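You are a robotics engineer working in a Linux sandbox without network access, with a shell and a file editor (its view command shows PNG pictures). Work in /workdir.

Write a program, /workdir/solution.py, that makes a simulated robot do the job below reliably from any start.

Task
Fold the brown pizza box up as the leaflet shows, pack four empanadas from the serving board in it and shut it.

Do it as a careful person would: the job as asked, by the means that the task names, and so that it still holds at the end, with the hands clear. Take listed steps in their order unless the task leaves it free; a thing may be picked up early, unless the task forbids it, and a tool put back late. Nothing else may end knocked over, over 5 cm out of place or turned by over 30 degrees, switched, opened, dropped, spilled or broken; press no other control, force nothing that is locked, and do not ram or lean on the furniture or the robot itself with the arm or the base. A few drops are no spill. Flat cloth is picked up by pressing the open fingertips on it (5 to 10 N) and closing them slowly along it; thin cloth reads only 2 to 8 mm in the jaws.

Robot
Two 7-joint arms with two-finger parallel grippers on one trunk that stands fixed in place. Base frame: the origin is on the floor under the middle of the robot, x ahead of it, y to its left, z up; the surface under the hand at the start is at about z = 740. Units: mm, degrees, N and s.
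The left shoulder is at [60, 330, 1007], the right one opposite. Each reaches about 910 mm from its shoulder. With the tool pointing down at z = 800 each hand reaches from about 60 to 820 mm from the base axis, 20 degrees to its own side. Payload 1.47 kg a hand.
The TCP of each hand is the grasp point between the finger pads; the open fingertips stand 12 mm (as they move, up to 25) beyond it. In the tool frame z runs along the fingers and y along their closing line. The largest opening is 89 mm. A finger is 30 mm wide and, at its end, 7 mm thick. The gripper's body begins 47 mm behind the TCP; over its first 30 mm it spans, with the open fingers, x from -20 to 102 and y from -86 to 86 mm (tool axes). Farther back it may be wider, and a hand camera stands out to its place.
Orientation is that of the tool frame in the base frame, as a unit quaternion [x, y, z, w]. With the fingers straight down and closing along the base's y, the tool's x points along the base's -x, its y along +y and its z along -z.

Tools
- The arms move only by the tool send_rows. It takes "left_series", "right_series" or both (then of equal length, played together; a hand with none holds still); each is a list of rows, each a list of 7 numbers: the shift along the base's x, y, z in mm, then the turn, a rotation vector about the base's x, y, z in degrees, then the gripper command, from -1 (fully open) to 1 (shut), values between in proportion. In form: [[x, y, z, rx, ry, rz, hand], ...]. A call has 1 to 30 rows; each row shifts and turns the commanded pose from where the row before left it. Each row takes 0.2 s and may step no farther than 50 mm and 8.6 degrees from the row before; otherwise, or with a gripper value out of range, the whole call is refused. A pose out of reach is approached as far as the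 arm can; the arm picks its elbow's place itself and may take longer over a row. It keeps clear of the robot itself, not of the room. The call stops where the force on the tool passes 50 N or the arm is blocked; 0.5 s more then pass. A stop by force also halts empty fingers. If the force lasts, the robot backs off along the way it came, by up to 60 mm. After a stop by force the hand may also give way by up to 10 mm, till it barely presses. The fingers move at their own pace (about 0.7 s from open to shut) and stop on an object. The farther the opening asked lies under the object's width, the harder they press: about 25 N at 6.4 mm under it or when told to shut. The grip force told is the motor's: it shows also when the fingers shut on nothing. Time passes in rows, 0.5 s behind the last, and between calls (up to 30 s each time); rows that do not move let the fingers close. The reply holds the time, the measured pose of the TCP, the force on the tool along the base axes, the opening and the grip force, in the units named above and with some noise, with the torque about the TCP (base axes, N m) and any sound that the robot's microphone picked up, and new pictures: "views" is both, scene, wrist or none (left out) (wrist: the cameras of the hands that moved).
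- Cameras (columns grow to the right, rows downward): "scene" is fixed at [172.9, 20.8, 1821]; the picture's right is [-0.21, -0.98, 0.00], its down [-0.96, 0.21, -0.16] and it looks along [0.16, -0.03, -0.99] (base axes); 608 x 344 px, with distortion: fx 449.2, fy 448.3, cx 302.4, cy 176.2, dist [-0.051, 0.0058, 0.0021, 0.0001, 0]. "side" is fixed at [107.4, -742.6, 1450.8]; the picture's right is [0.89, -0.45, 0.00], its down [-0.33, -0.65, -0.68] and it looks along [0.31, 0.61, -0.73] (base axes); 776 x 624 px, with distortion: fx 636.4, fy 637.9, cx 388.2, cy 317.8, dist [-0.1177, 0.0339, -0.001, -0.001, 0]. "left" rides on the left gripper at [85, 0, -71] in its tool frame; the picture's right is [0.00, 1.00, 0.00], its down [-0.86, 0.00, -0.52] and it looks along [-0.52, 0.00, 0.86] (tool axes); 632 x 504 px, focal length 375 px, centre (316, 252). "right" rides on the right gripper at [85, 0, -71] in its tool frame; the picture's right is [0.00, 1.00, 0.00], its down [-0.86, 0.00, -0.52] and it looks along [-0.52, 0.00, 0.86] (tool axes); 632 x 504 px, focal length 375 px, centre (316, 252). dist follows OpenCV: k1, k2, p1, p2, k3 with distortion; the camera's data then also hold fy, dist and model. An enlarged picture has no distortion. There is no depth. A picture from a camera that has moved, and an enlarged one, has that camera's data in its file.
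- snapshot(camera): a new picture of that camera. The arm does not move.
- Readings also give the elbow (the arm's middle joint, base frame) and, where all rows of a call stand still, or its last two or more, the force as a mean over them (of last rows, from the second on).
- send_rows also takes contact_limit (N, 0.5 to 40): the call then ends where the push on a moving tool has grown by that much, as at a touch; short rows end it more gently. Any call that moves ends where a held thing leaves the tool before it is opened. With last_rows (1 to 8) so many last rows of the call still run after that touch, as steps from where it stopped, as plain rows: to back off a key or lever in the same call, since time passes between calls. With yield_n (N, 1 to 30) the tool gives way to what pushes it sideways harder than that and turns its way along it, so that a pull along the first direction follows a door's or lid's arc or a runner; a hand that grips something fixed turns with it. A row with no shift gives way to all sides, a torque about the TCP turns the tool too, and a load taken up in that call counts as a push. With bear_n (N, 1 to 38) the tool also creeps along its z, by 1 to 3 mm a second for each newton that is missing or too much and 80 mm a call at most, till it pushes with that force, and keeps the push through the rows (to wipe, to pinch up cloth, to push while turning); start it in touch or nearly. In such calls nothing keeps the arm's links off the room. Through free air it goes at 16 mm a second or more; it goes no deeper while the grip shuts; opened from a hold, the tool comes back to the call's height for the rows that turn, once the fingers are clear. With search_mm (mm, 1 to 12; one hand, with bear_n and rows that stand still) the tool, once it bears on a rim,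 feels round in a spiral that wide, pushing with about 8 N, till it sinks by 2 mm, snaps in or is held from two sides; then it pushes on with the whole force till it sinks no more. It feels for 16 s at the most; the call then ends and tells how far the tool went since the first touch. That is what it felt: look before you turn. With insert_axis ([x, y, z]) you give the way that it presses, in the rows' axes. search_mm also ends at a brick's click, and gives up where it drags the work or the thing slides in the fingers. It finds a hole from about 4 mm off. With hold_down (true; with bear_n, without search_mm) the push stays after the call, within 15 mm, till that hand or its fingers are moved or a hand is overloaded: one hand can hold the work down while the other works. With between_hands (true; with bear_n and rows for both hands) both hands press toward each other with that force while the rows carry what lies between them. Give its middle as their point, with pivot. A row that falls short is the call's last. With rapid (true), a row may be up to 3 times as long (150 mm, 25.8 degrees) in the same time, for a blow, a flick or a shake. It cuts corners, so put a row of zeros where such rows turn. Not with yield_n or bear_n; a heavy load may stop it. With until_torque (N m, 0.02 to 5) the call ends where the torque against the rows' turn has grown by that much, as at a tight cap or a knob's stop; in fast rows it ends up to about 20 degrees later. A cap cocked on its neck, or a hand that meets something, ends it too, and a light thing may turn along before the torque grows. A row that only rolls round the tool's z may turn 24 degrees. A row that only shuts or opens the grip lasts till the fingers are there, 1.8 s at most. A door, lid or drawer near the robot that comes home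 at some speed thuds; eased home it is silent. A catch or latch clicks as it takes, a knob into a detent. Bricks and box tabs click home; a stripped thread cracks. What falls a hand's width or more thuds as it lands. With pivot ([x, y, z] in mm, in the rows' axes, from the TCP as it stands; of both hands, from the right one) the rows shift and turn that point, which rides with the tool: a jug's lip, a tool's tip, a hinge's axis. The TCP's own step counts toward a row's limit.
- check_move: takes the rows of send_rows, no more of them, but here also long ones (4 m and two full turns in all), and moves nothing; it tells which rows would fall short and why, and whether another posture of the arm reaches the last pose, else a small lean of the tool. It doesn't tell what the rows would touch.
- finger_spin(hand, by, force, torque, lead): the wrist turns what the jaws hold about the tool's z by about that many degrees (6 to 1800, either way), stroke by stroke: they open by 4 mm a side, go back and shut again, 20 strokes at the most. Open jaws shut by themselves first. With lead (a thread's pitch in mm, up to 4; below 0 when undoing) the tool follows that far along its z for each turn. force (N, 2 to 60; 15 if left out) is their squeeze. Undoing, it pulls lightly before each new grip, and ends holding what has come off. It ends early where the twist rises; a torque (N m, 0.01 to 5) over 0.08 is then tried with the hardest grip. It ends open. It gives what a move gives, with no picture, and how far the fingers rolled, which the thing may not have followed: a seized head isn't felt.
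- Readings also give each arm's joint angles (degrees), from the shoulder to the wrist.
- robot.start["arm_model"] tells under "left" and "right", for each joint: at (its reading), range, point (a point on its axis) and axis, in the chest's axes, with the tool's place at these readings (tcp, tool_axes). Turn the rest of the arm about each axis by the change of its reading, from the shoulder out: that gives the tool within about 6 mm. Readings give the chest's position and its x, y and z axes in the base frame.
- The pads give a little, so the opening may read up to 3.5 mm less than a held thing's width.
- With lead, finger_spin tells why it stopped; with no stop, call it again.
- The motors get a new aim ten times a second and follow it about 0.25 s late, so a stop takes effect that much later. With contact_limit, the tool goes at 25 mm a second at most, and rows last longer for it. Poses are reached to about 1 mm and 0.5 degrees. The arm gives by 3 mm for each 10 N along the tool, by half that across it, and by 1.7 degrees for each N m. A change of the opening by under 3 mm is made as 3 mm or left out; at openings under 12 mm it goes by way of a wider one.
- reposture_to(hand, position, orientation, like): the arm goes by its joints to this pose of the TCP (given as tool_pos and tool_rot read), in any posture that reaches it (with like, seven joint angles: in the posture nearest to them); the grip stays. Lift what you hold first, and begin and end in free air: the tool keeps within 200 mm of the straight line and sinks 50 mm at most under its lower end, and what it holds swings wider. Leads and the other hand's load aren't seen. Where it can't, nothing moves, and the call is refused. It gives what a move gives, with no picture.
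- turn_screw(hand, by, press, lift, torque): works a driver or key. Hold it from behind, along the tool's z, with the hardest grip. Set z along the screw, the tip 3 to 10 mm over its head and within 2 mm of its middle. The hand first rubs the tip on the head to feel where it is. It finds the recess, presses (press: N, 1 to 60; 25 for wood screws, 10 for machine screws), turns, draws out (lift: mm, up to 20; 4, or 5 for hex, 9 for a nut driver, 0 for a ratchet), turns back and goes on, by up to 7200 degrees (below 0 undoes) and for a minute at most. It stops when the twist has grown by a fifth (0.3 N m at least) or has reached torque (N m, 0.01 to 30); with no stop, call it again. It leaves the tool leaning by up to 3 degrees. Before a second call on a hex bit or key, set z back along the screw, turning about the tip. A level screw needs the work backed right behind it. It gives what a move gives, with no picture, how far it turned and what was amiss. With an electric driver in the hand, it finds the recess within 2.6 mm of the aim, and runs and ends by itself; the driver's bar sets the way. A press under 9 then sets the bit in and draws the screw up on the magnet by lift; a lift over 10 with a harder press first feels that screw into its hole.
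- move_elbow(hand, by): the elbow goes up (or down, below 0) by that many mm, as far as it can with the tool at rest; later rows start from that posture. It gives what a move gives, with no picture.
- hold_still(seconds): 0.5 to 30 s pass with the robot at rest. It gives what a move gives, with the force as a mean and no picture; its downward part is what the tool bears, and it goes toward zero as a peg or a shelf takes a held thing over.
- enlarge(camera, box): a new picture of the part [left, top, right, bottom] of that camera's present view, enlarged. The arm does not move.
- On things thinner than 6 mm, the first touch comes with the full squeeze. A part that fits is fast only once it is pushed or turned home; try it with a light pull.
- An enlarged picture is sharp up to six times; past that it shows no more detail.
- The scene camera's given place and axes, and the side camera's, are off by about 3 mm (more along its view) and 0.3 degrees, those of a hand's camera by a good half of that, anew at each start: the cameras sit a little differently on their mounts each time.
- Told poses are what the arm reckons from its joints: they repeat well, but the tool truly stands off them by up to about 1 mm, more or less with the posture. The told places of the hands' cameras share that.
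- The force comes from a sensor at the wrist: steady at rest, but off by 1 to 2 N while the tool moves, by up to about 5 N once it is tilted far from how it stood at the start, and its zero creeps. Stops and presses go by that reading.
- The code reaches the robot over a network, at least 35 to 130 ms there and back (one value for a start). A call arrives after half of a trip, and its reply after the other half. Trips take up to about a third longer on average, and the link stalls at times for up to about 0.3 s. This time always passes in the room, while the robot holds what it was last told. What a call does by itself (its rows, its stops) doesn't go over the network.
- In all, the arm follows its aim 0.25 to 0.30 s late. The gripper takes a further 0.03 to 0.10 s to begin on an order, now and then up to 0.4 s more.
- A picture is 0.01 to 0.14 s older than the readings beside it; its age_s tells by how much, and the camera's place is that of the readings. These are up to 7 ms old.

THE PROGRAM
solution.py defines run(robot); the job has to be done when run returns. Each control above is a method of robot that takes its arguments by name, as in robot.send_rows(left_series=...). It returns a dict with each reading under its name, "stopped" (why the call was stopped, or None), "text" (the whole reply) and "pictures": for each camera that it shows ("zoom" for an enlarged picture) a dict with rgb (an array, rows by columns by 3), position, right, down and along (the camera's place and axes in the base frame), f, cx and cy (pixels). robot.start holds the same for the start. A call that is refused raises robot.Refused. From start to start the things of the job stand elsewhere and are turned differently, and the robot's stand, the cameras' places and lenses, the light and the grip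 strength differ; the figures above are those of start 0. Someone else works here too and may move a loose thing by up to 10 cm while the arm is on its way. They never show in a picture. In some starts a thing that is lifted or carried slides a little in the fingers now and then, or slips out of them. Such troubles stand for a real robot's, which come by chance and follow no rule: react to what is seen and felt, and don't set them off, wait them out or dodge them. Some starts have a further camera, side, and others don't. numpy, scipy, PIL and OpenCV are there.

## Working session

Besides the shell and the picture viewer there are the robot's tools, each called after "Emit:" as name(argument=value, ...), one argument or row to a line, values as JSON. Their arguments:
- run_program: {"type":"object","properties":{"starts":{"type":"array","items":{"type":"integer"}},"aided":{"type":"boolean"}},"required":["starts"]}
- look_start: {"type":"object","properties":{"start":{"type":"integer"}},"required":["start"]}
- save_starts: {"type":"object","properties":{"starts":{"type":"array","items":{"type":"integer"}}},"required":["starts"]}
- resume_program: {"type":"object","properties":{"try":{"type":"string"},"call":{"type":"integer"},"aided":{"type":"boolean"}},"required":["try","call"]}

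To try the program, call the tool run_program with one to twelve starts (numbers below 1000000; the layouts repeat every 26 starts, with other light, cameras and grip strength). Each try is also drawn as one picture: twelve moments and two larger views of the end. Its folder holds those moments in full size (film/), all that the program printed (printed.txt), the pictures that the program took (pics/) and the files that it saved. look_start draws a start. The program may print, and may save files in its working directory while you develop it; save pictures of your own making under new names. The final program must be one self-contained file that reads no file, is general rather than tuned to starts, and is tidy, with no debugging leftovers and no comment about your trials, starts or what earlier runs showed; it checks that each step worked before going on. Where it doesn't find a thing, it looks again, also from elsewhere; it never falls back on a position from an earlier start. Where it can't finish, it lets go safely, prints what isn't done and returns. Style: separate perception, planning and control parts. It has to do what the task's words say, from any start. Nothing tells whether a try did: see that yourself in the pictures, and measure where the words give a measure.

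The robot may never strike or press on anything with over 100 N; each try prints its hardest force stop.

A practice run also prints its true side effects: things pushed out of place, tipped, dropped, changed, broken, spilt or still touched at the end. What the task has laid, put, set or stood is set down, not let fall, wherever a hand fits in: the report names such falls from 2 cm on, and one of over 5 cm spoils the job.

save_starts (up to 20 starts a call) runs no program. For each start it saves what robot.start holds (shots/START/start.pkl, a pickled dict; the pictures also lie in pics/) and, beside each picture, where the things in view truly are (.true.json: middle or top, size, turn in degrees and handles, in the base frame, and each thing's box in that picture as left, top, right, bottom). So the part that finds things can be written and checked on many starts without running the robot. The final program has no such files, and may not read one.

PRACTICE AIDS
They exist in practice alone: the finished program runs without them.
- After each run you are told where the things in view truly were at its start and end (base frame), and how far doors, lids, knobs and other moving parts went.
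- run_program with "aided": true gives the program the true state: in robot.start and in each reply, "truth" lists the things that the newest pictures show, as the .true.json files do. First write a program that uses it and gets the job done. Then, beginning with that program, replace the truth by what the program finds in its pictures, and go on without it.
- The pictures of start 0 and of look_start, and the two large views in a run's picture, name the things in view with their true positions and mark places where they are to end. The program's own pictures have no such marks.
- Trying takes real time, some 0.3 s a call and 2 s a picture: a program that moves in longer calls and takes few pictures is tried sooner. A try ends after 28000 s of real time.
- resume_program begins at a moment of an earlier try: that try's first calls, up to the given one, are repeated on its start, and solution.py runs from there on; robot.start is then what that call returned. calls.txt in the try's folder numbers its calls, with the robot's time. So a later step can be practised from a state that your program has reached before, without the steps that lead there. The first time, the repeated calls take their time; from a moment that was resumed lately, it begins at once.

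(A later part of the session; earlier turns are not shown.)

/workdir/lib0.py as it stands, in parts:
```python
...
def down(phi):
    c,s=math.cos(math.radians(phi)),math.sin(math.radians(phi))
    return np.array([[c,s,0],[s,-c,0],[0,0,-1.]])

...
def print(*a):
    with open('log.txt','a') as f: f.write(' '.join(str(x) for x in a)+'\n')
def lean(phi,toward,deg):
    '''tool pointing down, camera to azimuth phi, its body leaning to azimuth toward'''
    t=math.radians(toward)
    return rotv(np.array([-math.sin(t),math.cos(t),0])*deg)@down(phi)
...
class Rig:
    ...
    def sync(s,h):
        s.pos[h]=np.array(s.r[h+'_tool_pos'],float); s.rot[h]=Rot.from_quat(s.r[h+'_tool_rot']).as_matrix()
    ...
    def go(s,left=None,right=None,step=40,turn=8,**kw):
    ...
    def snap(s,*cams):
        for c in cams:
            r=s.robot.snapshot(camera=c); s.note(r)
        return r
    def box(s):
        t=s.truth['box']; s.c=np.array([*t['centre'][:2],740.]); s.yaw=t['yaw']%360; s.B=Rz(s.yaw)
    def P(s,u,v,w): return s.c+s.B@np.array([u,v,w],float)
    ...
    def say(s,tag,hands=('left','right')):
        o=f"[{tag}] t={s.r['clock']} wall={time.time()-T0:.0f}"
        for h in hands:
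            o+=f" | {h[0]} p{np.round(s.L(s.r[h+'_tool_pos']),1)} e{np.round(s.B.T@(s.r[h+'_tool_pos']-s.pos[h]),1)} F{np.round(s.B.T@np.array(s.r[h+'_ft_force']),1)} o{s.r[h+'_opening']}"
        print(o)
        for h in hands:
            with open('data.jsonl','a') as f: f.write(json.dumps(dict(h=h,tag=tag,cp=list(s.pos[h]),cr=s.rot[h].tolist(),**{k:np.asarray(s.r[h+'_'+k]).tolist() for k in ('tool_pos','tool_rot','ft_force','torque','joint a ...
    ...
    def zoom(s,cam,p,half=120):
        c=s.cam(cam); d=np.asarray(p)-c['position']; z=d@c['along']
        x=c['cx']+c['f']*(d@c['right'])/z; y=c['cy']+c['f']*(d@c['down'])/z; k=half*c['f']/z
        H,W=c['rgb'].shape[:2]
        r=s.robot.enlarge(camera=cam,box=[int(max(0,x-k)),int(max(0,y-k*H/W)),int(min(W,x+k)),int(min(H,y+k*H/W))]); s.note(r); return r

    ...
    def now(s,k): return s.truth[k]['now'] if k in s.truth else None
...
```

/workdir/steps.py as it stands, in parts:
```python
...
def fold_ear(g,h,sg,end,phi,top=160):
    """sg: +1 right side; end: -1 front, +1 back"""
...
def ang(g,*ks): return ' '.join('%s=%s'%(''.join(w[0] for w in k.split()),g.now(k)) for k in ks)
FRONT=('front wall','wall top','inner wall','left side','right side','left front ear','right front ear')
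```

Emit:
resume_program(
  try="runs/019_start15",
  call=74,
  aided=true,
)

```text
start 15: the program ran to its end; ended at 182 s after 24 calls; force stops 0; side effects: emp box is still touched; emp box front is still touched; emp box inner is still touched; picture: runs/020_start15/film.png
truly, at the start (base frame, mm): brown pizza box middle [424.0, -174.0, 741.0], turned -175.0 degrees; empanada middle [411.0, 253.0, 766.0], turned -144.0 degrees; brown pizza box inside top [424.0, -176.0, 743.0], turned -175.0 degrees; empanada middle [355.0, 305.0, 766.0], turned -135.0 degrees; empanada middle [455.0, 190.0, 766.0], turned -137.0 degrees; empanada middle [508.0, 136.0, 766.0], turned -142.0 degrees; brown pizza box left side middle [569.0, -161.0, 741.0], turned to 0.0 degrees (shut 90.0, open 0.0); brown pizza box back wall middle [434.0, -279.0, 741.0], turned to -0.0 degrees (shut 90.0, open 0.0); brown pizza box left back ear middle [578.0, -266.0, 741.0], turned to 0.0 degrees (shut 90.0, open 0.0); brown pizza box front wall middle [415.0, -68.0, 741.0], turned to -0.0 degrees (shut 90.0, open 0.0); brown pizza box left front ear middle [560.0, -54.0, 741.0], turned to -0.0 degrees (shut 90.0, open 0.0); brown pizza box wall top middle [412.0, -41.0, 741.0], turned to -0.0 degrees (shut 90.0, open 0.0); serving board middle [431.0, 223.0, 746.0], turned -139.0 degrees; brown pizza box inner wall middle [410.0, -15.0, 741.0], turned to -0.0 degrees (shut 90.0, open 0.0); brown pizza box lid middle [442.0, -379.0, 741.0], turned to 0.0 degrees (shut 90.0, open 0.0); brown pizza box right side middle [279.0, -187.0, 741.0], turned to 0.0 degrees (shut 90.0, open 0.0)
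truly, at the end (base frame, mm): brown pizza box middle [431.0, -181.0, 741.0], turned -175.0 degrees; empanada middle [411.0, 253.0, 766.0], turned -144.0 degrees; brown pizza box inside top [431.0, -183.0, 743.0], turned -175.0 degrees; empanada middle [355.0, 305.0, 766.0], turned -135.0 degrees; empanada middle [455.0, 190.0, 766.0], turned -137.0 degrees; empanada middle [508.0, 136.0, 766.0], turned -142.0 degrees; brown pizza box wall top middle [423.0, -103.0, 789.0], turned to 97.2 degrees (shut 90.0, open 0.0); brown pizza box inner wall middle [424.0, -115.0, 767.0], turned to 61.1 degrees (shut 90.0, open 0.0); brown pizza box front wall middle [423.0, -100.0, 766.0], turned to 89.1 degrees (shut 90.0, open 0.0); brown pizza box back wall middle [440.0, -287.0, 742.0], turned to 0.3 degrees (shut 90.0, open 0.0); brown pizza box right front ear middle [332.0, -112.0, 765.0], turned to 89.6 degrees (shut 90.0, open 0.0); brown pizza box left front ear middle [515.0, -95.0, 765.0], turned to 89.6 degrees (shut 90.0, open 0.0); brown pizza box left back ear middle [577.0, -268.0, 765.0], turned to -37.0 degrees (shut 90.0, open 0.0); brown pizza box left side middle [552.0, -170.0, 766.0], turned to 90.1 degrees (shut 90.0, open 0.0); brown pizza box right side middle [310.0, -193.0, 766.0], turned to 90.2 degrees (shut 90.0, open 0.0); brown pizza box lid middle [450.0, -387.0, 742.0], turned to -0.3 degrees (shut 90.0, open 0.0)
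truly, parts that move: brown pizza box left side turns from 90 (shut) to 0 (open) degrees: 0 at the start, 0 to 161.1 on the way, 90.1 at the end; brown pizza box back wall turns from 90 (shut) to 0 (open) degrees: -0 at the start, -0 to 1.9 on the way, 0.3 at the end; brown pizza box left back ear turns from 90 (shut) to 0 (open) degrees: 0 at the start, -78.2 to 0 on the way, -37 at the end; brown pizza box front wall turns from 90 (shut) to 0 (open) degrees: -0 at the start, -0 to 91.8 on the way, 89.1 at the end; brown pizza box left front ear turns from 90 (shut) to 0 (open) degrees: -0 at the start, -78.2 to 153.7 on the way, 89.6 at the end; brown pizza box wall top turns from 90 (shut) to 0 (open) degrees: -0 at the start, -1.6 to 98 on the way, 97.2 at the end; brown pizza box inner wall turns from 90 (shut) to 0 (open) degrees: -0 at the start, -1.2 to 61.1 on the way, 61.1 at the end; brown pizza box lid turns from 90 (shut) to 0 (open) degrees: 0 at the start, -0.4 to 0 on the way, -0.3 at the end
```

```bash
cd /workdir; d=$(ls -d runs/*|tail -1); cat $d/log.txt | grep -v push; tail -1 $d/calls.txt;  python3 crop.py - 3 230 425 -150 zoom
```

```text
[up fw=87.5 wt=5.7 iw=4.8 ls=83.1 rs=83.1 lfe=89.2 rfe=89.2] t=166.5 wall=569 | l p[ 15.  -90.4 115.6] e[-0.  -0.4  0.2] F[ 0.7 -1.7  0.7] o0.0
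[roll 20 fw=90.7 wt=13.0 iw=10.9 ls=83.8 rs=83.8 lfe=92.1 rfe=92.1] t=168.0 wall=574 | l p[ 14.5 -73.5 114.8] e[-0.5 -2.   0.3] F[ 1.8 -3.9  1.1] o0.0
[roll 45 fw=91.6 wt=29.1 iw=13.0 ls=83.9 rs=83.9 lfe=103.9 rfe=103.9] t=169.5 wall=579 | l p[ 14.  -58.3 107.7] e[-1.  -2.5  1.1] F[ 0.9 -4.8  1.8] o0.0
[roll 68 fw=91.8 wt=48.3 iw=12.2 ls=83.8 rs=83.8 lfe=106.9 rfe=106.9] t=171.4 wall=589 | l p[ 13.3 -47.6  95.9] e[-1.7 -1.5  2.2] F[ 0.3 -4.2  3.1] o0.0
[roll 90 fw=91.8 wt=66.3 iw=12.7 ls=83.8 rs=83.8 lfe=106.0 rfe=106.6] t=172.9 wall=592 | l p[ 13.3 -42.6  82.9] e[-1.7 -0.1  4.5] F[ 0.1 -2.4  6.5] o0.0
[open fw=90.8 wt=66.9 iw=10.2 ls=83.9 rs=83.9 lfe=102.8 rfe=102.8] t=174.8 wall=600 | l p[ 13.6 -66.5  81.9] e[-1.4  2.   4.2] F[-0.3  0.3  4.4] o51.2
[down fw=89.0 wt=96.6 iw=11.9 ls=90.1 rs=90.2 lfe=91.0 rfe=91.6] t=176.6 wall=607 | l p[ 13.3 -65.3  64.1] e[-1.7  1.7  5. ] F[0.2 0.6 4.9] o38.8
[in fw=89.5 wt=98.0 iw=34.0 ls=90.1 rs=90.2 lfe=90.3 rfe=90.8] t=178.4 wall=614 | l p[ 13.  -68.5  53.9] e[-2.   1.5  7.1] F[ 0.6 -2.4 11. ] o30.0
[in fw=89.7 wt=97.9 iw=57.5 ls=90.1 rs=90.2 lfe=89.7 rfe=90.3] t=179.4 wall=619 | l p[ 13.  -73.2  49.2] e[-2.   1.3  8.1] F[ 2.  -3.6 12.5] o20.4
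[shut fw=89.3 wt=97.2 iw=60.8 ls=90.1 rs=90.2 lfe=89.6 rfe=89.6] t=181.8 wall=630 | l p[ 12.8 -74.   48.7] e[-2.2  4.   7.7] F[-1.3  2.1  9.9] o19.2
98 182.1 s snapshot
5
```

View /workdir/my/m.png

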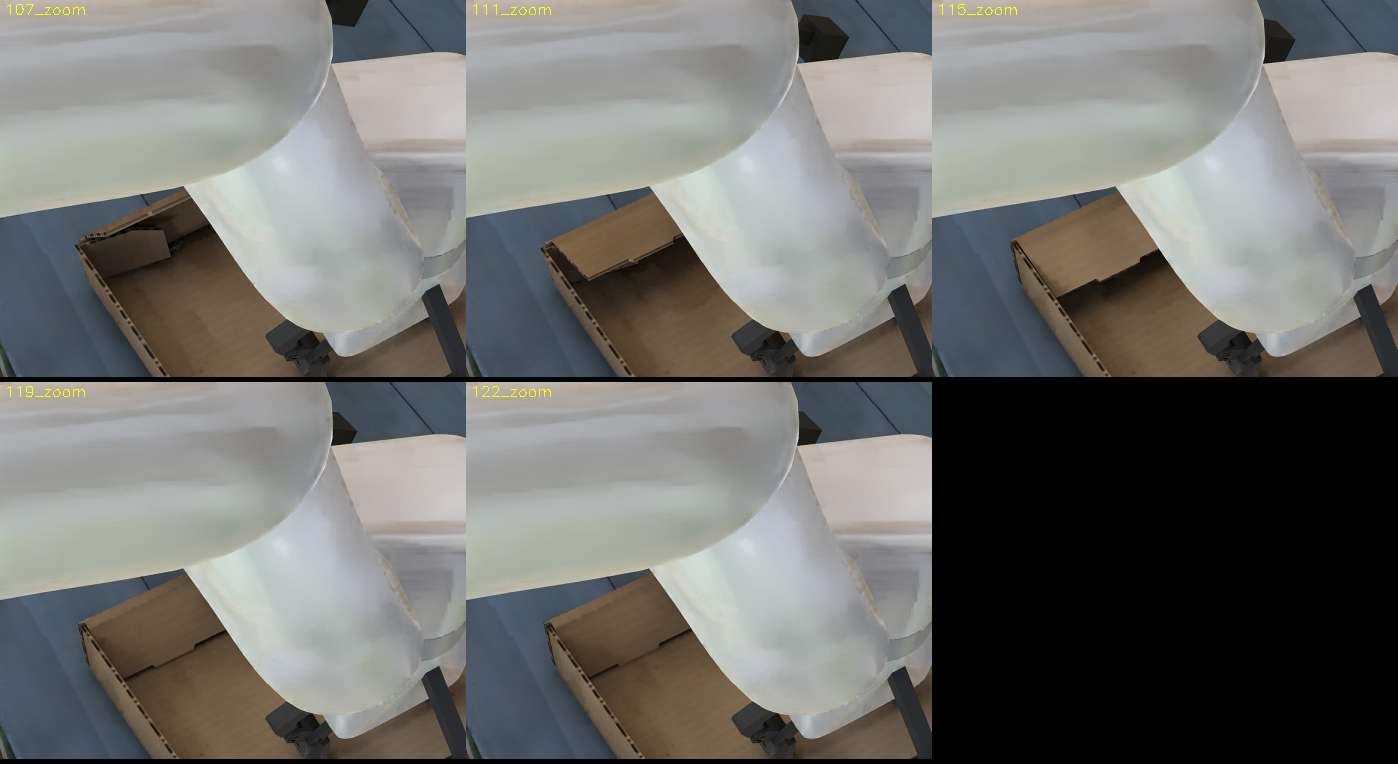

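```bash
cd /workdir
cat > e17.py <<'EOF'
def run(robot):
    g=Rig(robot); g.snap('side','scene'); g.box(); u=15
    R=down(180)
    def step(tag,way,zoom=False,**k):
        g.go(left=way,**k); g.say(tag+' '+ang(g,*FRONT[:3])+' grip %s'%g.r['left_gripper_force'],['left'])
    g.w['left']=0
    for i in range(5):
        step('lift',[(g.pos['left']+g.B@np.array([0,0,3.]),None,0,3)])
    g.zoom('side',g.P(0,-80,30),170); g.snap('scene')
    for i in range(3):
        step('lower',[(g.pos['left']+g.B@np.array([0,0,-3.]),None,0,3)])
EOF
cat lib0.py steps.py e17.py > solution.py
```

```text
(no output)
```

Emit:
resume_program(
  try="runs/020_start15",
  call=98,
  aided=true,
)

```text
start 15: the program ran to its end; ended at 193 s after 13 calls; force stops 0; side effects: emp box is still touched; emp box front is still touched; emp box inner is still touched; emp box back is still touched; picture: runs/021_start15/film.png
truly, at the start (base frame, mm): brown pizza box middle [424.0, -174.0, 741.0], turned -175.0 degrees; empanada middle [411.0, 253.0, 766.0], turned -144.0 degrees; brown pizza box inside top [424.0, -176.0, 743.0], turned -175.0 degrees; empanada middle [355.0, 305.0, 766.0], turned -135.0 degrees; empanada middle [455.0, 190.0, 766.0], turned -137.0 degrees; empanada middle [508.0, 136.0, 766.0], turned -142.0 degrees; brown pizza box left side middle [569.0, -161.0, 741.0], turned to 0.0 degrees (shut 90.0, open 0.0); brown pizza box back wall middle [434.0, -279.0, 741.0], turned to -0.0 degrees (shut 90.0, open 0.0); brown pizza box left back ear middle [578.0, -266.0, 741.0], turned to 0.0 degrees (shut 90.0, open 0.0); brown pizza box front wall middle [415.0, -68.0, 741.0], turned to -0.0 degrees (shut 90.0, open 0.0); brown pizza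 box left front ear middle [560.0, -54.0, 741.0], turned to -0.0 degrees (shut 90.0, open 0.0); brown pizza box wall top middle [412.0, -41.0, 741.0], turned to -0.0 degrees (shut 90.0, open 0.0); serving board middle [431.0, 223.0, 746.0], turned -139.0 degrees; brown pizza box inner wall middle [410.0, -15.0, 741.0], turned to -0.0 degrees (shut 90.0, open 0.0); brown pizza box lid middle [442.0, -379.0, 741.0], turned to 0.0 degrees (shut 90.0, open 0.0); brown pizza box right side middle [279.0, -187.0, 741.0], turned to 0.0 degrees (shut 90.0, open 0.0)
truly, at the end (base frame, mm): brown pizza box middle [430.0, -181.0, 742.0], turned -174.0 degrees; empanada middle [411.0, 253.0, 766.0], turned -144.0 degrees; brown pizza box inside top [430.0, -183.0, 743.0], turned -174.0 degrees; empanada middle [355.0, 305.0, 766.0], turned -135.0 degrees; empanada middle [455.0, 190.0, 766.0], turned -137.0 degrees; empanada middle [508.0, 136.0, 766.0], turned -142.0 degrees; brown pizza box wall top middle [423.0, -102.0, 790.0], turned to 94.8 degrees (shut 90.0, open 0.0); brown pizza box inner wall middle [424.0, -114.0, 768.0], turned to 64.9 degrees (shut 90.0, open 0.0); brown pizza box front wall middle [422.0, -99.0, 766.0], turned to 88.7 degrees (shut 90.0, open 0.0); brown pizza box back wall middle [440.0, -286.0, 742.0], turned to 0.6 degrees (shut 90.0, open 0.0); brown pizza box right front ear middle [331.0, -112.0, 766.0], turned to 89.5 degrees (shut 90.0, open 0.0); brown pizza box left front ear middle [514.0, -94.0, 766.0], turned to 89.5 degrees (shut 90.0, open 0.0); brown pizza box left back ear middle [577.0, -267.0, 765.0], turned to -37.0 degrees (shut 90.0, open 0.0); brown pizza box left side middle [551.0, -169.0, 766.0], turned to 90.1 degrees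 (shut 90.0, open 0.0); brown pizza box right side middle [309.0, -193.0, 766.0], turned to 90.1 degrees (shut 90.0, open 0.0); brown pizza box lid middle [450.0, -386.0, 742.0], turned to -0.2 degrees (shut 90.0, open 0.0)
truly, parts that move: brown pizza box left side turns from 90 (shut) to 0 (open) degrees: 0 at the start, 0 to 90.1 on the way, 90.1 at the end; brown pizza box back wall turns from 90 (shut) to 0 (open) degrees: -0 at the start, -0 to 3.2 on the way, 0.6 at the end; brown pizza box left back ear turns from 90 (shut) to 0 (open) degrees: 0 at the start, -37 to 0 on the way, -37 at the end; brown pizza box front wall turns from 90 (shut) to 0 (open) degrees: -0 at the start, -0 to 91.8 on the way, 88.7 at the end; brown pizza box left front ear turns from 90 (shut) to 0 (open) degrees: -0 at the start, -0 to 106.9 on the way, 89.5 at the end; brown pizza box wall top turns from 90 (shut) to 0 (open) degrees: -0 at the start, -0 to 98 on the way, 94.8 at the end; brown pizza box inner wall turns from 90 (shut) to 0 (open) degrees: -0 at the start, -0 to 64.9 on the way, 64.9 at the end; brown pizza box lid turns from 90 (shut) to 0 (open) degrees: 0 at the start, -0.4 to 0 on the way, -0.2 at the end
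```

```bash
cd /workdir; d=$(ls -d runs/*|tail -1); cat $d/log.txt | grep -v push; tail -1 $d/calls.txt
```

```text
[lift fw=88.7 wt=97.1 iw=61.6 grip 17.0] t=183.6 wall=77 | l p[ 13.  -74.2  48.7] e[-0.  -0.4 -3. ] F[-1.6  3.6  4.7] o18.8
[lift fw=88.7 wt=96.9 iw=62.0 grip 16.6] t=184.9 wall=82 | l p[ 13.1 -74.1  49.1] e[ 0.1 -0.3 -5.6] F[-3.5  5.9  0.1] o18.8
[lift fw=88.7 wt=96.5 iw=62.5 grip 17.0] t=186.1 wall=87 | l p[ 13.2 -74.   51.7] e[ 0.2 -0.2 -6. ] F[-4.2  7.1  0. ] o18.8
[lift fw=88.7 wt=96.1 iw=63.1 grip 24.4] t=187.9 wall=95 | l p[ 13.5 -73.7  54.6] e[ 0.5  0.2 -6.1] F[-3.9  6.9  0.2] o18.4
[lift fw=88.7 wt=95.5 iw=63.9 grip 23.8] t=189.2 wall=100 | l p[ 13.6 -73.5  57.8] e[ 0.6  0.3 -5.9] F[-4.5  7.3  0.1] o18.4
[lower fw=88.7 wt=95.1 iw=64.5 grip 23.4] t=190.9 wall=110 | l p[ 13.6 -74.   56.2] e[ 0.6 -0.2 -4.5] F[-3.2  5.9  0. ] o18.4
[lower fw=88.7 wt=95.0 iw=64.7 grip 23.3] t=192.2 wall=116 | l p[ 13.5 -74.7  53.3] e[ 0.5 -0.8 -4.4] F[-2.9  5.2  0.5] o18.4
[lower fw=88.7 wt=94.8 iw=64.9 grip 24.3] t=193.4 wall=121 | l p[ 13.7 -75.5  50.1] e[ 0.7 -1.7 -4.6] F[-1.6  2.5  1.9] o18.4
111 193.4 s send_rows
```

```bash
cd /workdir; cat > e17.py <<'EOF'
def run(robot):
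    g=Rig(robot); g.snap('side','scene'); g.box(); u=15
    R=down(180)
    def T(ni,w,no=None):
        no=ni if no is None else no
        return g.T(u,-(81.5+(ni+no)/2),w,R,no-ni)
    def step(tag,way,zoom=False,**k):
        g.go(left=way,**k); g.say(tag+' '+ang(g,*FRONT[:3])+' grip %s'%g.r['left_gripper_force'],['left'])
    g.w['left']=19
    step('wider',[(*T(-27,22,4),3)])
    step('low',[(*T(-27,6,4),6)])
    t=T(-18,6,2); step('shut',[(t[0],t[1],0,6)])
    for i in range(3):
        step('push',[(g.pos['left']+g.B@np.array([0,-4,0.]),None,0,3)])
        if g.r['left_opening']<13: break
    g.zoom('side',g.P(0,-80,30),170); g.snap('scene')
EOF
cat lib0.py steps.py e17.py > solution.py
```

```text
(no output)
```

Emit:
resume_program(
  try="runs/020_start15",
  call=98,
  aided=true,
)

```text
start 15: the program ran to its end; ended at 191 s after 9 calls; force stops 0; side effects: emp box is still touched; emp box front is still touched; emp box inner is still touched; emp box back is still touched; picture: runs/022_start15/film.png
truly, at the start (base frame, mm): brown pizza box middle [424.0, -174.0, 741.0], turned -175.0 degrees; empanada middle [411.0, 253.0, 766.0], turned -144.0 degrees; brown pizza box inside top [424.0, -176.0, 743.0], turned -175.0 degrees; empanada middle [355.0, 305.0, 766.0], turned -135.0 degrees; empanada middle [455.0, 190.0, 766.0], turned -137.0 degrees; empanada middle [508.0, 136.0, 766.0], turned -142.0 degrees; brown pizza box left side middle [569.0, -161.0, 741.0], turned to 0.0 degrees (shut 90.0, open 0.0); brown pizza box back wall middle [434.0, -279.0, 741.0], turned to -0.0 degrees (shut 90.0, open 0.0); brown pizza box left back ear middle [578.0, -266.0, 741.0], turned to 0.0 degrees (shut 90.0, open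 0.0); brown pizza box front wall middle [415.0, -68.0, 741.0], turned to -0.0 degrees (shut 90.0, open 0.0); brown pizza box left front ear middle [560.0, -54.0, 741.0], turned to -0.0 degrees (shut 90.0, open 0.0); brown pizza box wall top middle [412.0, -41.0, 741.0], turned to -0.0 degrees (shut 90.0, open 0.0); serving board middle [431.0, 223.0, 746.0], turned -139.0 degrees; brown pizza box inner wall middle [410.0, -15.0, 741.0], turned to -0.0 degrees (shut 90.0, open 0.0); brown pizza box lid middle [442.0, -379.0, 741.0], turned to 0.0 degrees (shut 90.0, open 0.0); brown pizza box right side middle [279.0, -187.0, 741.0], turned to 0.0 degrees (shut 90.0, open 0.0)
truly, at the end (base frame, mm): brown pizza box middle [431.0, -181.0, 741.0], turned -175.0 degrees; empanada middle [411.0, 253.0, 766.0], turned -144.0 degrees; brown pizza box inside top [431.0, -183.0, 743.0], turned -175.0 degrees; empanada middle [355.0, 305.0, 766.0], turned -135.0 degrees; empanada middle [455.0, 190.0, 766.0], turned -137.0 degrees; empanada middle [508.0, 136.0, 766.0], turned -142.0 degrees; brown pizza box inner wall middle [424.0, -107.0, 768.0], turned to 109.0 degrees (shut 90.0, open 0.0); brown pizza box front wall middle [423.0, -100.0, 766.0], turned to 89.8 degrees (shut 90.0, open 0.0); brown pizza box wall top middle [423.0, -103.0, 791.0], turned to 69.5 degrees (shut 90.0, open 0.0); brown pizza box back wall middle [440.0, -287.0, 742.0], turned to 0.3 degrees (shut 90.0, open 0.0); brown pizza box right front ear middle [331.0, -112.0, 766.0], turned to 89.6 degrees (shut 90.0, open 0.0); brown pizza box left front ear middle [516.0, -95.0, 766.0], turned to 89.6 degrees (shut 90.0, open 0.0); brown pizza box left back ear middle [577.0, -268.0, 765.0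], turned to -37.0 degrees (shut 90.0, open 0.0); brown pizza box left side middle [552.0, -170.0, 766.0], turned to 89.3 degrees (shut 90.0, open 0.0); brown pizza box right side middle [309.0, -192.0, 766.0], turned to 89.2 degrees (shut 90.0, open 0.0); brown pizza box lid middle [450.0, -387.0, 742.0], turned to -0.3 degrees (shut 90.0, open 0.0)
truly, parts that move: brown pizza box left side turns from 90 (shut) to 0 (open) degrees: 0 at the start, 0 to 90.1 on the way, 89.3 at the end; brown pizza box back wall turns from 90 (shut) to 0 (open) degrees: -0 at the start, -0 to 0.3 on the way, 0.3 at the end; brown pizza box left back ear turns from 90 (shut) to 0 (open) degrees: 0 at the start, -37 to 0 on the way, -37 at the end; brown pizza box front wall turns from 90 (shut) to 0 (open) degrees: -0 at the start, -0 to 89.8 on the way, 89.8 at the end; brown pizza box left front ear turns from 90 (shut) to 0 (open) degrees: -0 at the start, -0 to 89.6 on the way, 89.6 at the end; brown pizza box wall top turns from 90 (shut) to 0 (open) degrees: -0 at the start, -0 to 97.2 on the way, 69.5 at the end; brown pizza box inner wall turns from 90 (shut) to 0 (open) degrees: -0 at the start, -0 to 109 on the way, 109 at the end; brown pizza box lid turns from 90 (shut) to 0 (open) degrees: 0 at the start, -0.3 to 0 on the way, -0.3 at the end
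```

```bash
cd /workdir; d=$(ls -d runs/*|tail -1); cat $d/log.txt; tail -1 $d/calls.txt
```

```text
[wider fw=88.5 wt=96.5 iw=54.4 grip 1.7] t=183.6 wall=8 | l p[ 15.8 -72.   42.3] e[ 0.8 -2.  -4.4] F[-1.   2.1  3. ] o31.2
[low fw=88.7 wt=96.8 iw=60.1 grip 1.3] t=185.5 wall=15 | l p[ 16.8 -71.   27.8] e[ 1.8 -1.  -2.9] F[0.9 1.7 5.7] o31.2
[shut fw=88.7 wt=79.9 iw=87.2 grip 19.5] t=188.2 wall=25 | l p[ 16.8 -73.4  28.3] e[ 1.8  0.1 -2.8] F[-0.1  3.8  4.7] o20.0
[push fw=89.7 wt=69.7 iw=107.9 grip 17.3] t=190.0 wall=33 | l p[ 16.7 -77.4  28.1] e[ 1.7  0.1 -3. ] F[-0.5  4.7  4.8] o11.2
107 190.4 s snapshot
```

```bash
cd /workdir
cat > e18.py <<'EOF'
def run(robot):
    g=Rig(robot); g.snap('side','scene'); g.box(); u=15
    R=down(180)
    def T(ni,w,no=None):
        no=ni if no is None else no
        return g.T(u,-(81.5+(ni+no)/2),w,R,no-ni)
    def step(tag,way,zoom=False,**k):
        g.go(left=way,**k); g.say(tag+' '+ang(g,*FRONT[:3])+' grip %s'%g.r['left_gripper_force'],['left'])
    g.w['left']=0
    step('still',[(None,None,0,3)])
    step('open',[(None,None,20,5)])
    step('up',[T(-14,60,7)],step=15)
    step('shut',[(*T(-4,60),4)])
    for w in (52,49,46,43):
        step('press %d'%w,[(*T(-4,w),4)])
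    step('off',[T(-4,70)]); print(g.r['text'])
    g.zoom('side',g.P(0,-80,30),170); g.snap('scene')
EOF
cat lib0.py steps.py e18.py > solution.py
```

```text
(no output)
```

Emit:
resume_program(
  try="runs/022_start15",
  call=107,
  aided=true,
)

```text
start 15: the program ran to its end; ended at 205 s after 14 calls; force stops 0; side effects: emp box is still touched; emp box back is still touched; picture: runs/023_start15/film.png
truly, at the start (base frame, mm): brown pizza box middle [424.0, -174.0, 741.0], turned -175.0 degrees; empanada middle [411.0, 253.0, 766.0], turned -144.0 degrees; brown pizza box inside top [424.0, -176.0, 743.0], turned -175.0 degrees; empanada middle [355.0, 305.0, 766.0], turned -135.0 degrees; empanada middle [455.0, 190.0, 766.0], turned -137.0 degrees; empanada middle [508.0, 136.0, 766.0], turned -142.0 degrees; brown pizza box left side middle [569.0, -161.0, 741.0], turned to 0.0 degrees (shut 90.0, open 0.0); brown pizza box back wall middle [434.0, -279.0, 741.0], turned to -0.0 degrees (shut 90.0, open 0.0); brown pizza box left back ear middle [578.0, -266.0, 741.0], turned to 0.0 degrees (shut 90.0, open 0.0); brown pizza box front wall middle [415.0, -68.0, 741.0], turned to -0.0 degrees (shut 90.0, open 0.0); brown pizza box left front ear middle [560.0, -54.0, 741.0], turned to -0.0 degrees (shut 90.0, open 0.0); brown pizza box wall top middle [412.0, -41.0, 741.0], turned to -0.0 degrees (shut 90.0, open 0.0); serving board middle [431.0, 223.0, 746.0], turned -139.0 degrees; brown pizza box inner wall middle [410.0, -15.0, 741.0], turned to -0.0 degrees (shut 90.0, open 0.0); brown pizza box lid middle [442.0, -379.0, 741.0], turned to 0.0 degrees (shut 90.0, open 0.0); brown pizza box right side middle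 [279.0, -187.0, 741.0], turned to 0.0 degrees (shut 90.0, open 0.0)
truly, at the end (base frame, mm): brown pizza box middle [431.0, -181.0, 741.0], turned -175.0 degrees; empanada middle [411.0, 253.0, 766.0], turned -144.0 degrees; brown pizza box inside top [431.0, -183.0, 743.0], turned -175.0 degrees; empanada middle [355.0, 305.0, 766.0], turned -135.0 degrees; empanada middle [455.0, 190.0, 766.0], turned -137.0 degrees; empanada middle [508.0, 136.0, 766.0], turned -142.0 degrees; brown pizza box wall top middle [423.0, -103.0, 790.0], turned to 80.6 degrees (shut 90.0, open 0.0); brown pizza box back wall middle [440.0, -286.0, 742.0], turned to 0.4 degrees (shut 90.0, open 0.0); brown pizza box inner wall middle [424.0, -107.0, 767.0], turned to 98.4 degrees (shut 90.0, open 0.0); brown pizza box front wall middle [423.0, -100.0, 766.0], turned to 89.5 degrees (shut 90.0, open 0.0); brown pizza box right front ear middle [331.0, -112.0, 766.0], turned to 89.6 degrees (shut 90.0, open 0.0); brown pizza box left back ear middle [577.0, -268.0, 765.0], turned to -37.0 degrees (shut 90.0, open 0.0); brown pizza box left front ear middle [516.0, -95.0, 766.0], turned to 89.6 degrees (shut 90.0, open 0.0); brown pizza box left side middle [552.0, -170.0, 766.0], turned to 89.1 degrees (shut 90.0, open 0.0); brown pizza box lid middle [450.0, -387.0, 742.0], turned to -0.4 degrees (shut 90.0, open 0.0); brown pizza box right side middle [309.0, -192.0, 766.0], turned to 88.8 degrees (shut 90.0, open 0.0)
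truly, parts that move: brown pizza box left side turns from 90 (shut) to 0 (open) degrees: 0 at the start, 0 to 90.1 on the way, 89.1 at the end; brown pizza box back wall turns from 90 (shut) to 0 (open) degrees: -0 at the start, -0 to 0.4 on the way, 0.4 at the end; brown pizza box left back ear turns from 90 (shut) to 0 (open) degrees: 0 at the start, -37 to 0 on the way, -37 at the end; brown pizza box front wall turns from 90 (shut) to 0 (open) degrees: -0 at the start, -0 to 90.6 on the way, 89.5 at the end; brown pizza box left front ear turns from 90 (shut) to 0 (open) degrees: -0 at the start, -0 to 89.6 on the way, 89.6 at the end; brown pizza box wall top turns from 90 (shut) to 0 (open) degrees: -0 at the start, -0 to 97.2 on the way, 80.6 at the end; brown pizza box inner wall turns from 90 (shut) to 0 (open) degrees: -0 at the start, -0 to 109.1 on the way, 98.4 at the end; brown pizza box lid turns from 90 (shut) to 0 (open) degrees: 0 at the start, -0.5 to 0 on the way, -0.4 at the end
```

```bash
cd /workdir; d=$(ls -d runs/*|tail -1); cat $d/log.txt | cut -c1-220; tail -1 $d/calls.txt
```

```text
[still fw=89.8 wt=73.7 iw=106.6 grip 23.4] t=192.0 wall=40 | l p[ 16.4 -78.3  28. ] e[-0.5 -0.9  0.2] F[1.  3.1 5.9] o9.2
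[open fw=89.5 wt=78.8 iw=100.2 grip 0.1] t=194.9 wall=52 | l p[ 16.4 -78.3  28.3] e[-0.5 -0.9  0.5] F[0.1 0.1 0.3] o20.0
[up fw=89.5 wt=79.0 iw=100.0 grip 0.1] t=196.3 wall=57 | l p[ 14.9 -83.1  81.6] e[-0.1 -5.1 -3.5] F[-0.4  0.  -0.5] o20.0
[shut fw=89.5 wt=79.2 iw=99.8 grip 18.9] t=198.0 wall=63 | l p[ 14.7 -82.4  80.5] e[-0.3 -4.9 -3.9] F[0.1 0.1 0.1] o0.0
  >> heard: click, click
[press 52 fw=89.9 wt=80.5 iw=98.5 grip 18.5] t=199.4 wall=69 | l p[ 14.7 -82.1  75.4] e[-0.3 -4.6 -1. ] F[ 1.5 -2.3  7. ] o0.0
[press 49 fw=90.5 wt=80.5 iw=98.5 grip 19.2] t=200.9 wall=75 | l p[ 14.6 -81.6  75.2] e[-0.4 -4.1  1.8] F[ 3.2 -3.4 11. ] o0.0
[press 46 fw=90.6 wt=80.5 iw=98.5 grip 19.6] t=202.3 wall=81 | l p[ 14.6 -81.7  74.9] e[-0.4 -4.2  4.5] F[ 5.6 -6.7 17.5] o0.0
[press 43 fw=90.6 wt=80.5 iw=98.5 grip 18.3] t=203.8 wall=88 | l p[ 14.6 -81.6  74.8] e[-0.4 -4.1  7.4] F[ 8.  -9.3 23.2] o0.0
[off fw=89.5 wt=80.6 iw=98.4 grip 19.2] t=204.6 wall=91 | l p[ 15.  -82.2  88.6] e[-0.  -4.7 -5.8] F[0.3 0.1 0.1] o0.0
clock: 204.6
left_tool_pos: [408.9, -100.4, 828.6]
left_tool_rot: [0.999, 0.041, -0.003, -0.007]
left_ft_force: [-0.3, -0.1, 0.1]
left_torque: [0.02, -0.03, 0.01]
left_opening: 0.0
left_gripper_force: 19.2
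left_joint angles: [85.7, 32.5, -39.8, 105.0, 25.3, 52.7, 39.0]
left_elbow: [108.0, 141.9, 1233.0]
right_tool_pos: [455.2, -249.5, 757.2]
right_tool_rot: [0.732, -0.67, -0.088, -0.087]
right_ft_force: [-1.6, -2.6, 30.4]
right_still pressing with: 30
right_torque: [-0.36, 0.23, -0.04]
right_opening: 89.6
right_gripper_force: 1.1
right_joint angles: [-34.7, 16.4, 40.0, 143.7, 9.4, 23.6, 80.4]
right_elbow: [179.1, -370.9, 1277.1]
left joints allow a turn about the tool's z of: [270.0, -150.0]
chest position: [-0.3, 0.1, 1006.9]
chest axes: [[1.0, 0.0, 0.0005], [0.0, 1.0, -0.0002], [-0.0005, 0.0002, 1.0]]
121 205.1 s snapshot
```

```bash
cd /workdir
cat >> steps.py <<'EOF'
BACK=('back wall','lid','lid flap','left lid wing','right lid wing','left back ear','right back ear')
cs=lambda a:math.cos(math.radians(a))
sn=lambda a:math.sin(math.radians(a))
U=np.array([1.,0,0])
def lid_frame(bw,ld):
    return np.array([0,81.5+48.2*cs(bw),1.5+48.2*sn(bw)]),np.array([0,cs(bw+ld),sn(bw+ld)]),np.array([0,-sn(bw+ld),cs(bw+ld)])
def frame(x,z): return np.array([x,np.cross(z,x),z]).T
def pinch_front(g,u=0):
    R=down(180)
    g.go(left=[g.T(u,-78,75,R,30)]); g.go(left=[g.T(u,-78,22,R,30)],step=15); t=g.T(u,-78,22,R,10); g.go(left=[(t[0],t[1],0,5)]); g.say('pinch',['left'])
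def crease_wing(g,sg,top=105):
    H,a,m=lid_frame(g.now('back wall'),g.now('lid')); name=('right' if sg>0 else 'left')+' lid wing'
    def T(t,al,wd,r=30):
        d=sg*cs(t)*U+sn(t)*m
        return g.T(*(H+sg*116.6*U+al*a+r*d),frame(d,-a),wd)
    g.go(right=[T(0,215,40)]); g.go(right=[T(0,120,40)],step=20); g.go(right=[(*T(0,120,0),5)]); g.say('pinched '+ang(g,*BACK[:5]),['right'])
    g.go(right=[T(t,120,0) for t in np.linspace(7,top/2,7)]); g.say('half '+ang(g,*BACK[:5]),['right'])
    g.go(right=[T(t,120,0) for t in np.linspace(top/2+7,top,7)]); g.say('turned '+ang(g,*BACK[:5]),['right']); g.snap('side')
    g.go(right=[T(t,120,0) for t in np.linspace(top-7,top/2,7)]); g.go(right=[(*T(top/2,120,25),4),T(top/2,215,25)],step=25); g.say('left it '+ang(g,*BACK[:5]),['right'])
EOF
cat > e19.py <<'EOF'
def run(robot):
    g=Rig(robot); g.snap('side','scene'); g.box()
    g.go(right=[(g.pos['right']+[0,0,20],None,88.9,4),(g.pos['right']+[0,0,120],None,0)],left=[(g.pos['left']+[0,0,15],None,0)]); g.sync('left'); g.sync('right'); g.box()
    pinch_front(g); g.snap('side'); g.box()
    fold_ear(g,'right',1,1,90,148)
    fold_ear(g,'right',-1,1,90,148)
    R=lean(90,270,2)
    def T(n,w): return g.T(0,81.5+n,w,R,0,(-15,0))
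    g.go(right=[T(250,110)]); g.snap('side'); g.box()
    g.go(right=[T(249,30),T(249,4)]); g.go(right=[(*T(249,-0.4),5),(*T(243,-0.6),4),(*T(232,-1),5)]); g.say('push',['right'])
    for a0,a1 in((2,10),(14,30),(35,55)):
        g.go(right=[T(232*cs(t),232*sn(t)) for t in np.linspace(a0,a1,5)]); g.say('lift '+ang(g,*BACK),['right'])
    for t in (70,85,100,115):
        g.go(right=[T(215*cs(t-7),215*sn(t-7)),T(215*cs(t),215*sn(t))]); g.say('lift '+ang(g,*BACK),['right'])
        if t==100: break
    g.go(right=[T(215*cs(t),215*sn(t)) for t in range(90,40,-10)]+[T(200,150),T(220,260)]); g.snap('side'); g.say('rest '+ang(g,*BACK))
EOF
cat lib0.py steps.py e19.py > solution.py
```

```text
(no output)
```

Emit:
resume_program(
  try="runs/023_start15",
  call=121,
  aided=true,
)

```text
start 15: the program ran to its end; ended at 253 s after 27 calls; force stops 0; side effects: emp box front is still touched; emp box inner is still touched; picture: runs/024_start15/film.png
truly, at the start (base frame, mm): brown pizza box middle [424.0, -174.0, 741.0], turned -175.0 degrees; empanada middle [411.0, 253.0, 766.0], turned -144.0 degrees; brown pizza box inside top [424.0, -176.0, 743.0], turned -175.0 degrees; empanada middle [355.0, 305.0, 766.0], turned -135.0 degrees; empanada middle [455.0, 190.0, 766.0], turned -137.0 degrees; empanada middle [508.0, 136.0, 766.0], turned -142.0 degrees; brown pizza box left side middle [569.0, -161.0, 741.0], turned to 0.0 degrees (shut 90.0, open 0.0); brown pizza box back wall middle [434.0, -279.0, 741.0], turned to -0.0 degrees (shut 90.0, open 0.0); brown pizza box left back ear middle [578.0, -266.0, 741.0], turned to 0.0 degrees (shut 90.0, open 0.0); brown pizza box front wall middle [415.0, -68.0, 741.0], turned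 to -0.0 degrees (shut 90.0, open 0.0); brown pizza box left front ear middle [560.0, -54.0, 741.0], turned to -0.0 degrees (shut 90.0, open 0.0); brown pizza box wall top middle [412.0, -41.0, 741.0], turned to -0.0 degrees (shut 90.0, open 0.0); serving board middle [431.0, 223.0, 746.0], turned -139.0 degrees; brown pizza box inner wall middle [410.0, -15.0, 741.0], turned to -0.0 degrees (shut 90.0, open 0.0); brown pizza box lid middle [442.0, -379.0, 741.0], turned to 0.0 degrees (shut 90.0, open 0.0); brown pizza box right side middle [279.0, -187.0, 741.0], turned to 0.0 degrees (shut 90.0, open 0.0)
truly, at the end (base frame, mm): brown pizza box middle [425.0, -180.0, 742.0], turned -175.0 degrees; empanada middle [411.0, 253.0, 766.0], turned -144.0 degrees; brown pizza box inside top [425.0, -182.0, 743.0], turned -175.0 degrees; empanada middle [355.0, 305.0, 766.0], turned -135.0 degrees; empanada middle [455.0, 190.0, 766.0], turned -137.0 degrees; empanada middle [508.0, 136.0, 766.0], turned -142.0 degrees; brown pizza box wall top middle [419.0, -102.0, 790.0], turned to 81.1 degrees (shut 90.0, open 0.0); brown pizza box inner wall middle [419.0, -105.0, 767.0], turned to 99.4 degrees (shut 90.0, open 0.0); brown pizza box front wall middle [418.0, -98.0, 766.0], turned to 89.6 degrees (shut 90.0, open 0.0); brown pizza box left front ear middle [511.0, -94.0, 766.0], turned to 89.6 degrees (shut 90.0, open 0.0); brown pizza box right front ear middle [326.0, -110.0, 766.0], turned to 89.6 degrees (shut 90.0, open 0.0); brown pizza box left side middle [547.0, -170.0, 766.0], turned to 89.2 degrees (shut 90.0, open 0.0); brown pizza box right side middle [304.0, -190.0, 766.0], turned to 89.1 degrees (shut 90.0, open 0.0); brown pizza box left back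 ear middle [527.0, -252.0, 766.0], turned to 85.8 degrees (shut 90.0, open 0.0); brown pizza box right back ear middle [338.0, -268.0, 766.0], turned to 85.5 degrees (shut 90.0, open 0.0); brown pizza box back wall middle [434.0, -285.0, 742.0], turned to -0.5 degrees (shut 90.0, open 0.0)
truly, parts that move: brown pizza box left side turns from 90 (shut) to 0 (open) degrees: 0 at the start, 0 to 89.3 on the way, 89.2 at the end; brown pizza box back wall turns from 90 (shut) to 0 (open) degrees: -0 at the start, -0.6 to 11.4 on the way, -0.5 at the end; brown pizza box left back ear turns from 90 (shut) to 0 (open) degrees: 0 at the start, -37 to 167.9 on the way, 85.8 at the end; brown pizza box front wall turns from 90 (shut) to 0 (open) degrees: -0 at the start, -0 to 90.6 on the way, 89.6 at the end; brown pizza box left front ear turns from 90 (shut) to 0 (open) degrees: -0 at the start, -0 to 90.1 on the way, 89.6 at the end; brown pizza box wall top turns from 90 (shut) to 0 (open) degrees: -0 at the start, -0 to 81.1 on the way, 81.1 at the end; brown pizza box inner wall turns from 90 (shut) to 0 (open) degrees: -0 at the start, -0 to 109.1 on the way, 99.4 at the end; brown pizza box lid turns from 90 (shut) to 0 (open) degrees: 0 at the start, -0.5 to 21.5 on the way, 8 at the end
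```

```bash
cd /workdir; d=$(ls -d runs/*|tail -1); cat $d/log.txt | cut -c1-200 | grep -v '^    '; tail -1 $d/calls.txt; ls $d/pics | grep png | tr '\n' ' '
```

```text
[pinch] t=212.5 wall=88 | l p[ -0.  -78.1  47.3] e[-0.  -0.1  0.3] F[0.  0.2 0.3] o9.6
[ear 166.7 side 89.1] t=221.5 wall=128 | r p[97.3 39.7 32.1] e[ 0.2  0.5 -0.3] F[-0.7  0.2 -0.1] o0.0
[ear 167.9 side 89.2] t=232.3 wall=176 | r p[-97.   38.9  31.4] e[ 0.1 -0.3 -1. ] F[ 0.3  0.6 -0.4] o0.0
[push] t=242.2 wall=224 | r p[ -0.6 333.2  25.1] e[-0.6  5.6  1.2] F[0.1 8.5 3.9] o0.0
[lift bw=4.7 l=6.0 lf=-0.0 llw=0.1 rlw=0.1 lbe=85.8 rbe=85.6] t=243.9 wall=234 | r p[ -0.1 328.7  64.7] e[-0.1  4.5 -0.5] F[-0.6  7.8  0.2] o0.0
[lift bw=11.4 l=21.5 lf=2.6 llw=0.1 rlw=0.1 lbe=85.8 rbe=85.6] t=245.5 wall=242 | r p[  0.  299.6 140.9] e[0.  3.1 0. ] F[-0.4  6.2  2.4] o0.0
[lift bw=-0.6 l=7.6 lf=1.0 llw=0.1 rlw=0.1 lbe=85.8 rbe=85.6] t=247.2 wall=250 | r p[  0.5 228.8 214. ] e[ 0.5  0.1 -0.9] F[-0.2  0.3 -0.2] o0.0
[lift bw=-0.5 l=7.8 lf=1.0 llw=0.1 rlw=0.1 lbe=85.8 rbe=85.6] t=248.2 wall=254 | r p[ -0.2 169.5 226.5] e[-0.2  0.3 -0.4] F[-0.1  0.2 -0.3] o0.0
[lift bw=-0.5 l=7.8 lf=1.0 llw=0.1 rlw=0.1 lbe=85.8 rbe=85.6] t=249.3 wall=259 | r p[  0.2 114.4 239.1] e[0.2 0.  0.1] F[-0.1  0.6 -0.3] o0.0
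[lift bw=-0.5 l=7.9 lf=1.0 llw=0.1 rlw=0.1 lbe=85.8 rbe=85.6] t=250.3 wall=263 | r p[  0.   58.9 236.2] e[ 0.   0.6 -0.4] F[ 0.   0.2 -0.2] o0.0
[rest bw=-0.5 l=8.0 lf=1.0 llw=0.1 rlw=0.1 lbe=85.8 rbe=85.5] t=252.9 wall=274 | l p[ -0.9 -78.8  47.4] e[0.2 0.1 0.4] F[-0.3  0.3  0.4] o9.6 | r p[ -0.1 315.7 284.7] e[-0.1  0.1 -0.2] F[-0.5 -0.1 -0.
148 253.1 s snapshot
155_scene.png 156_side.png 157_scene.png 162_side.png 174_side.png 185_side.png 
```

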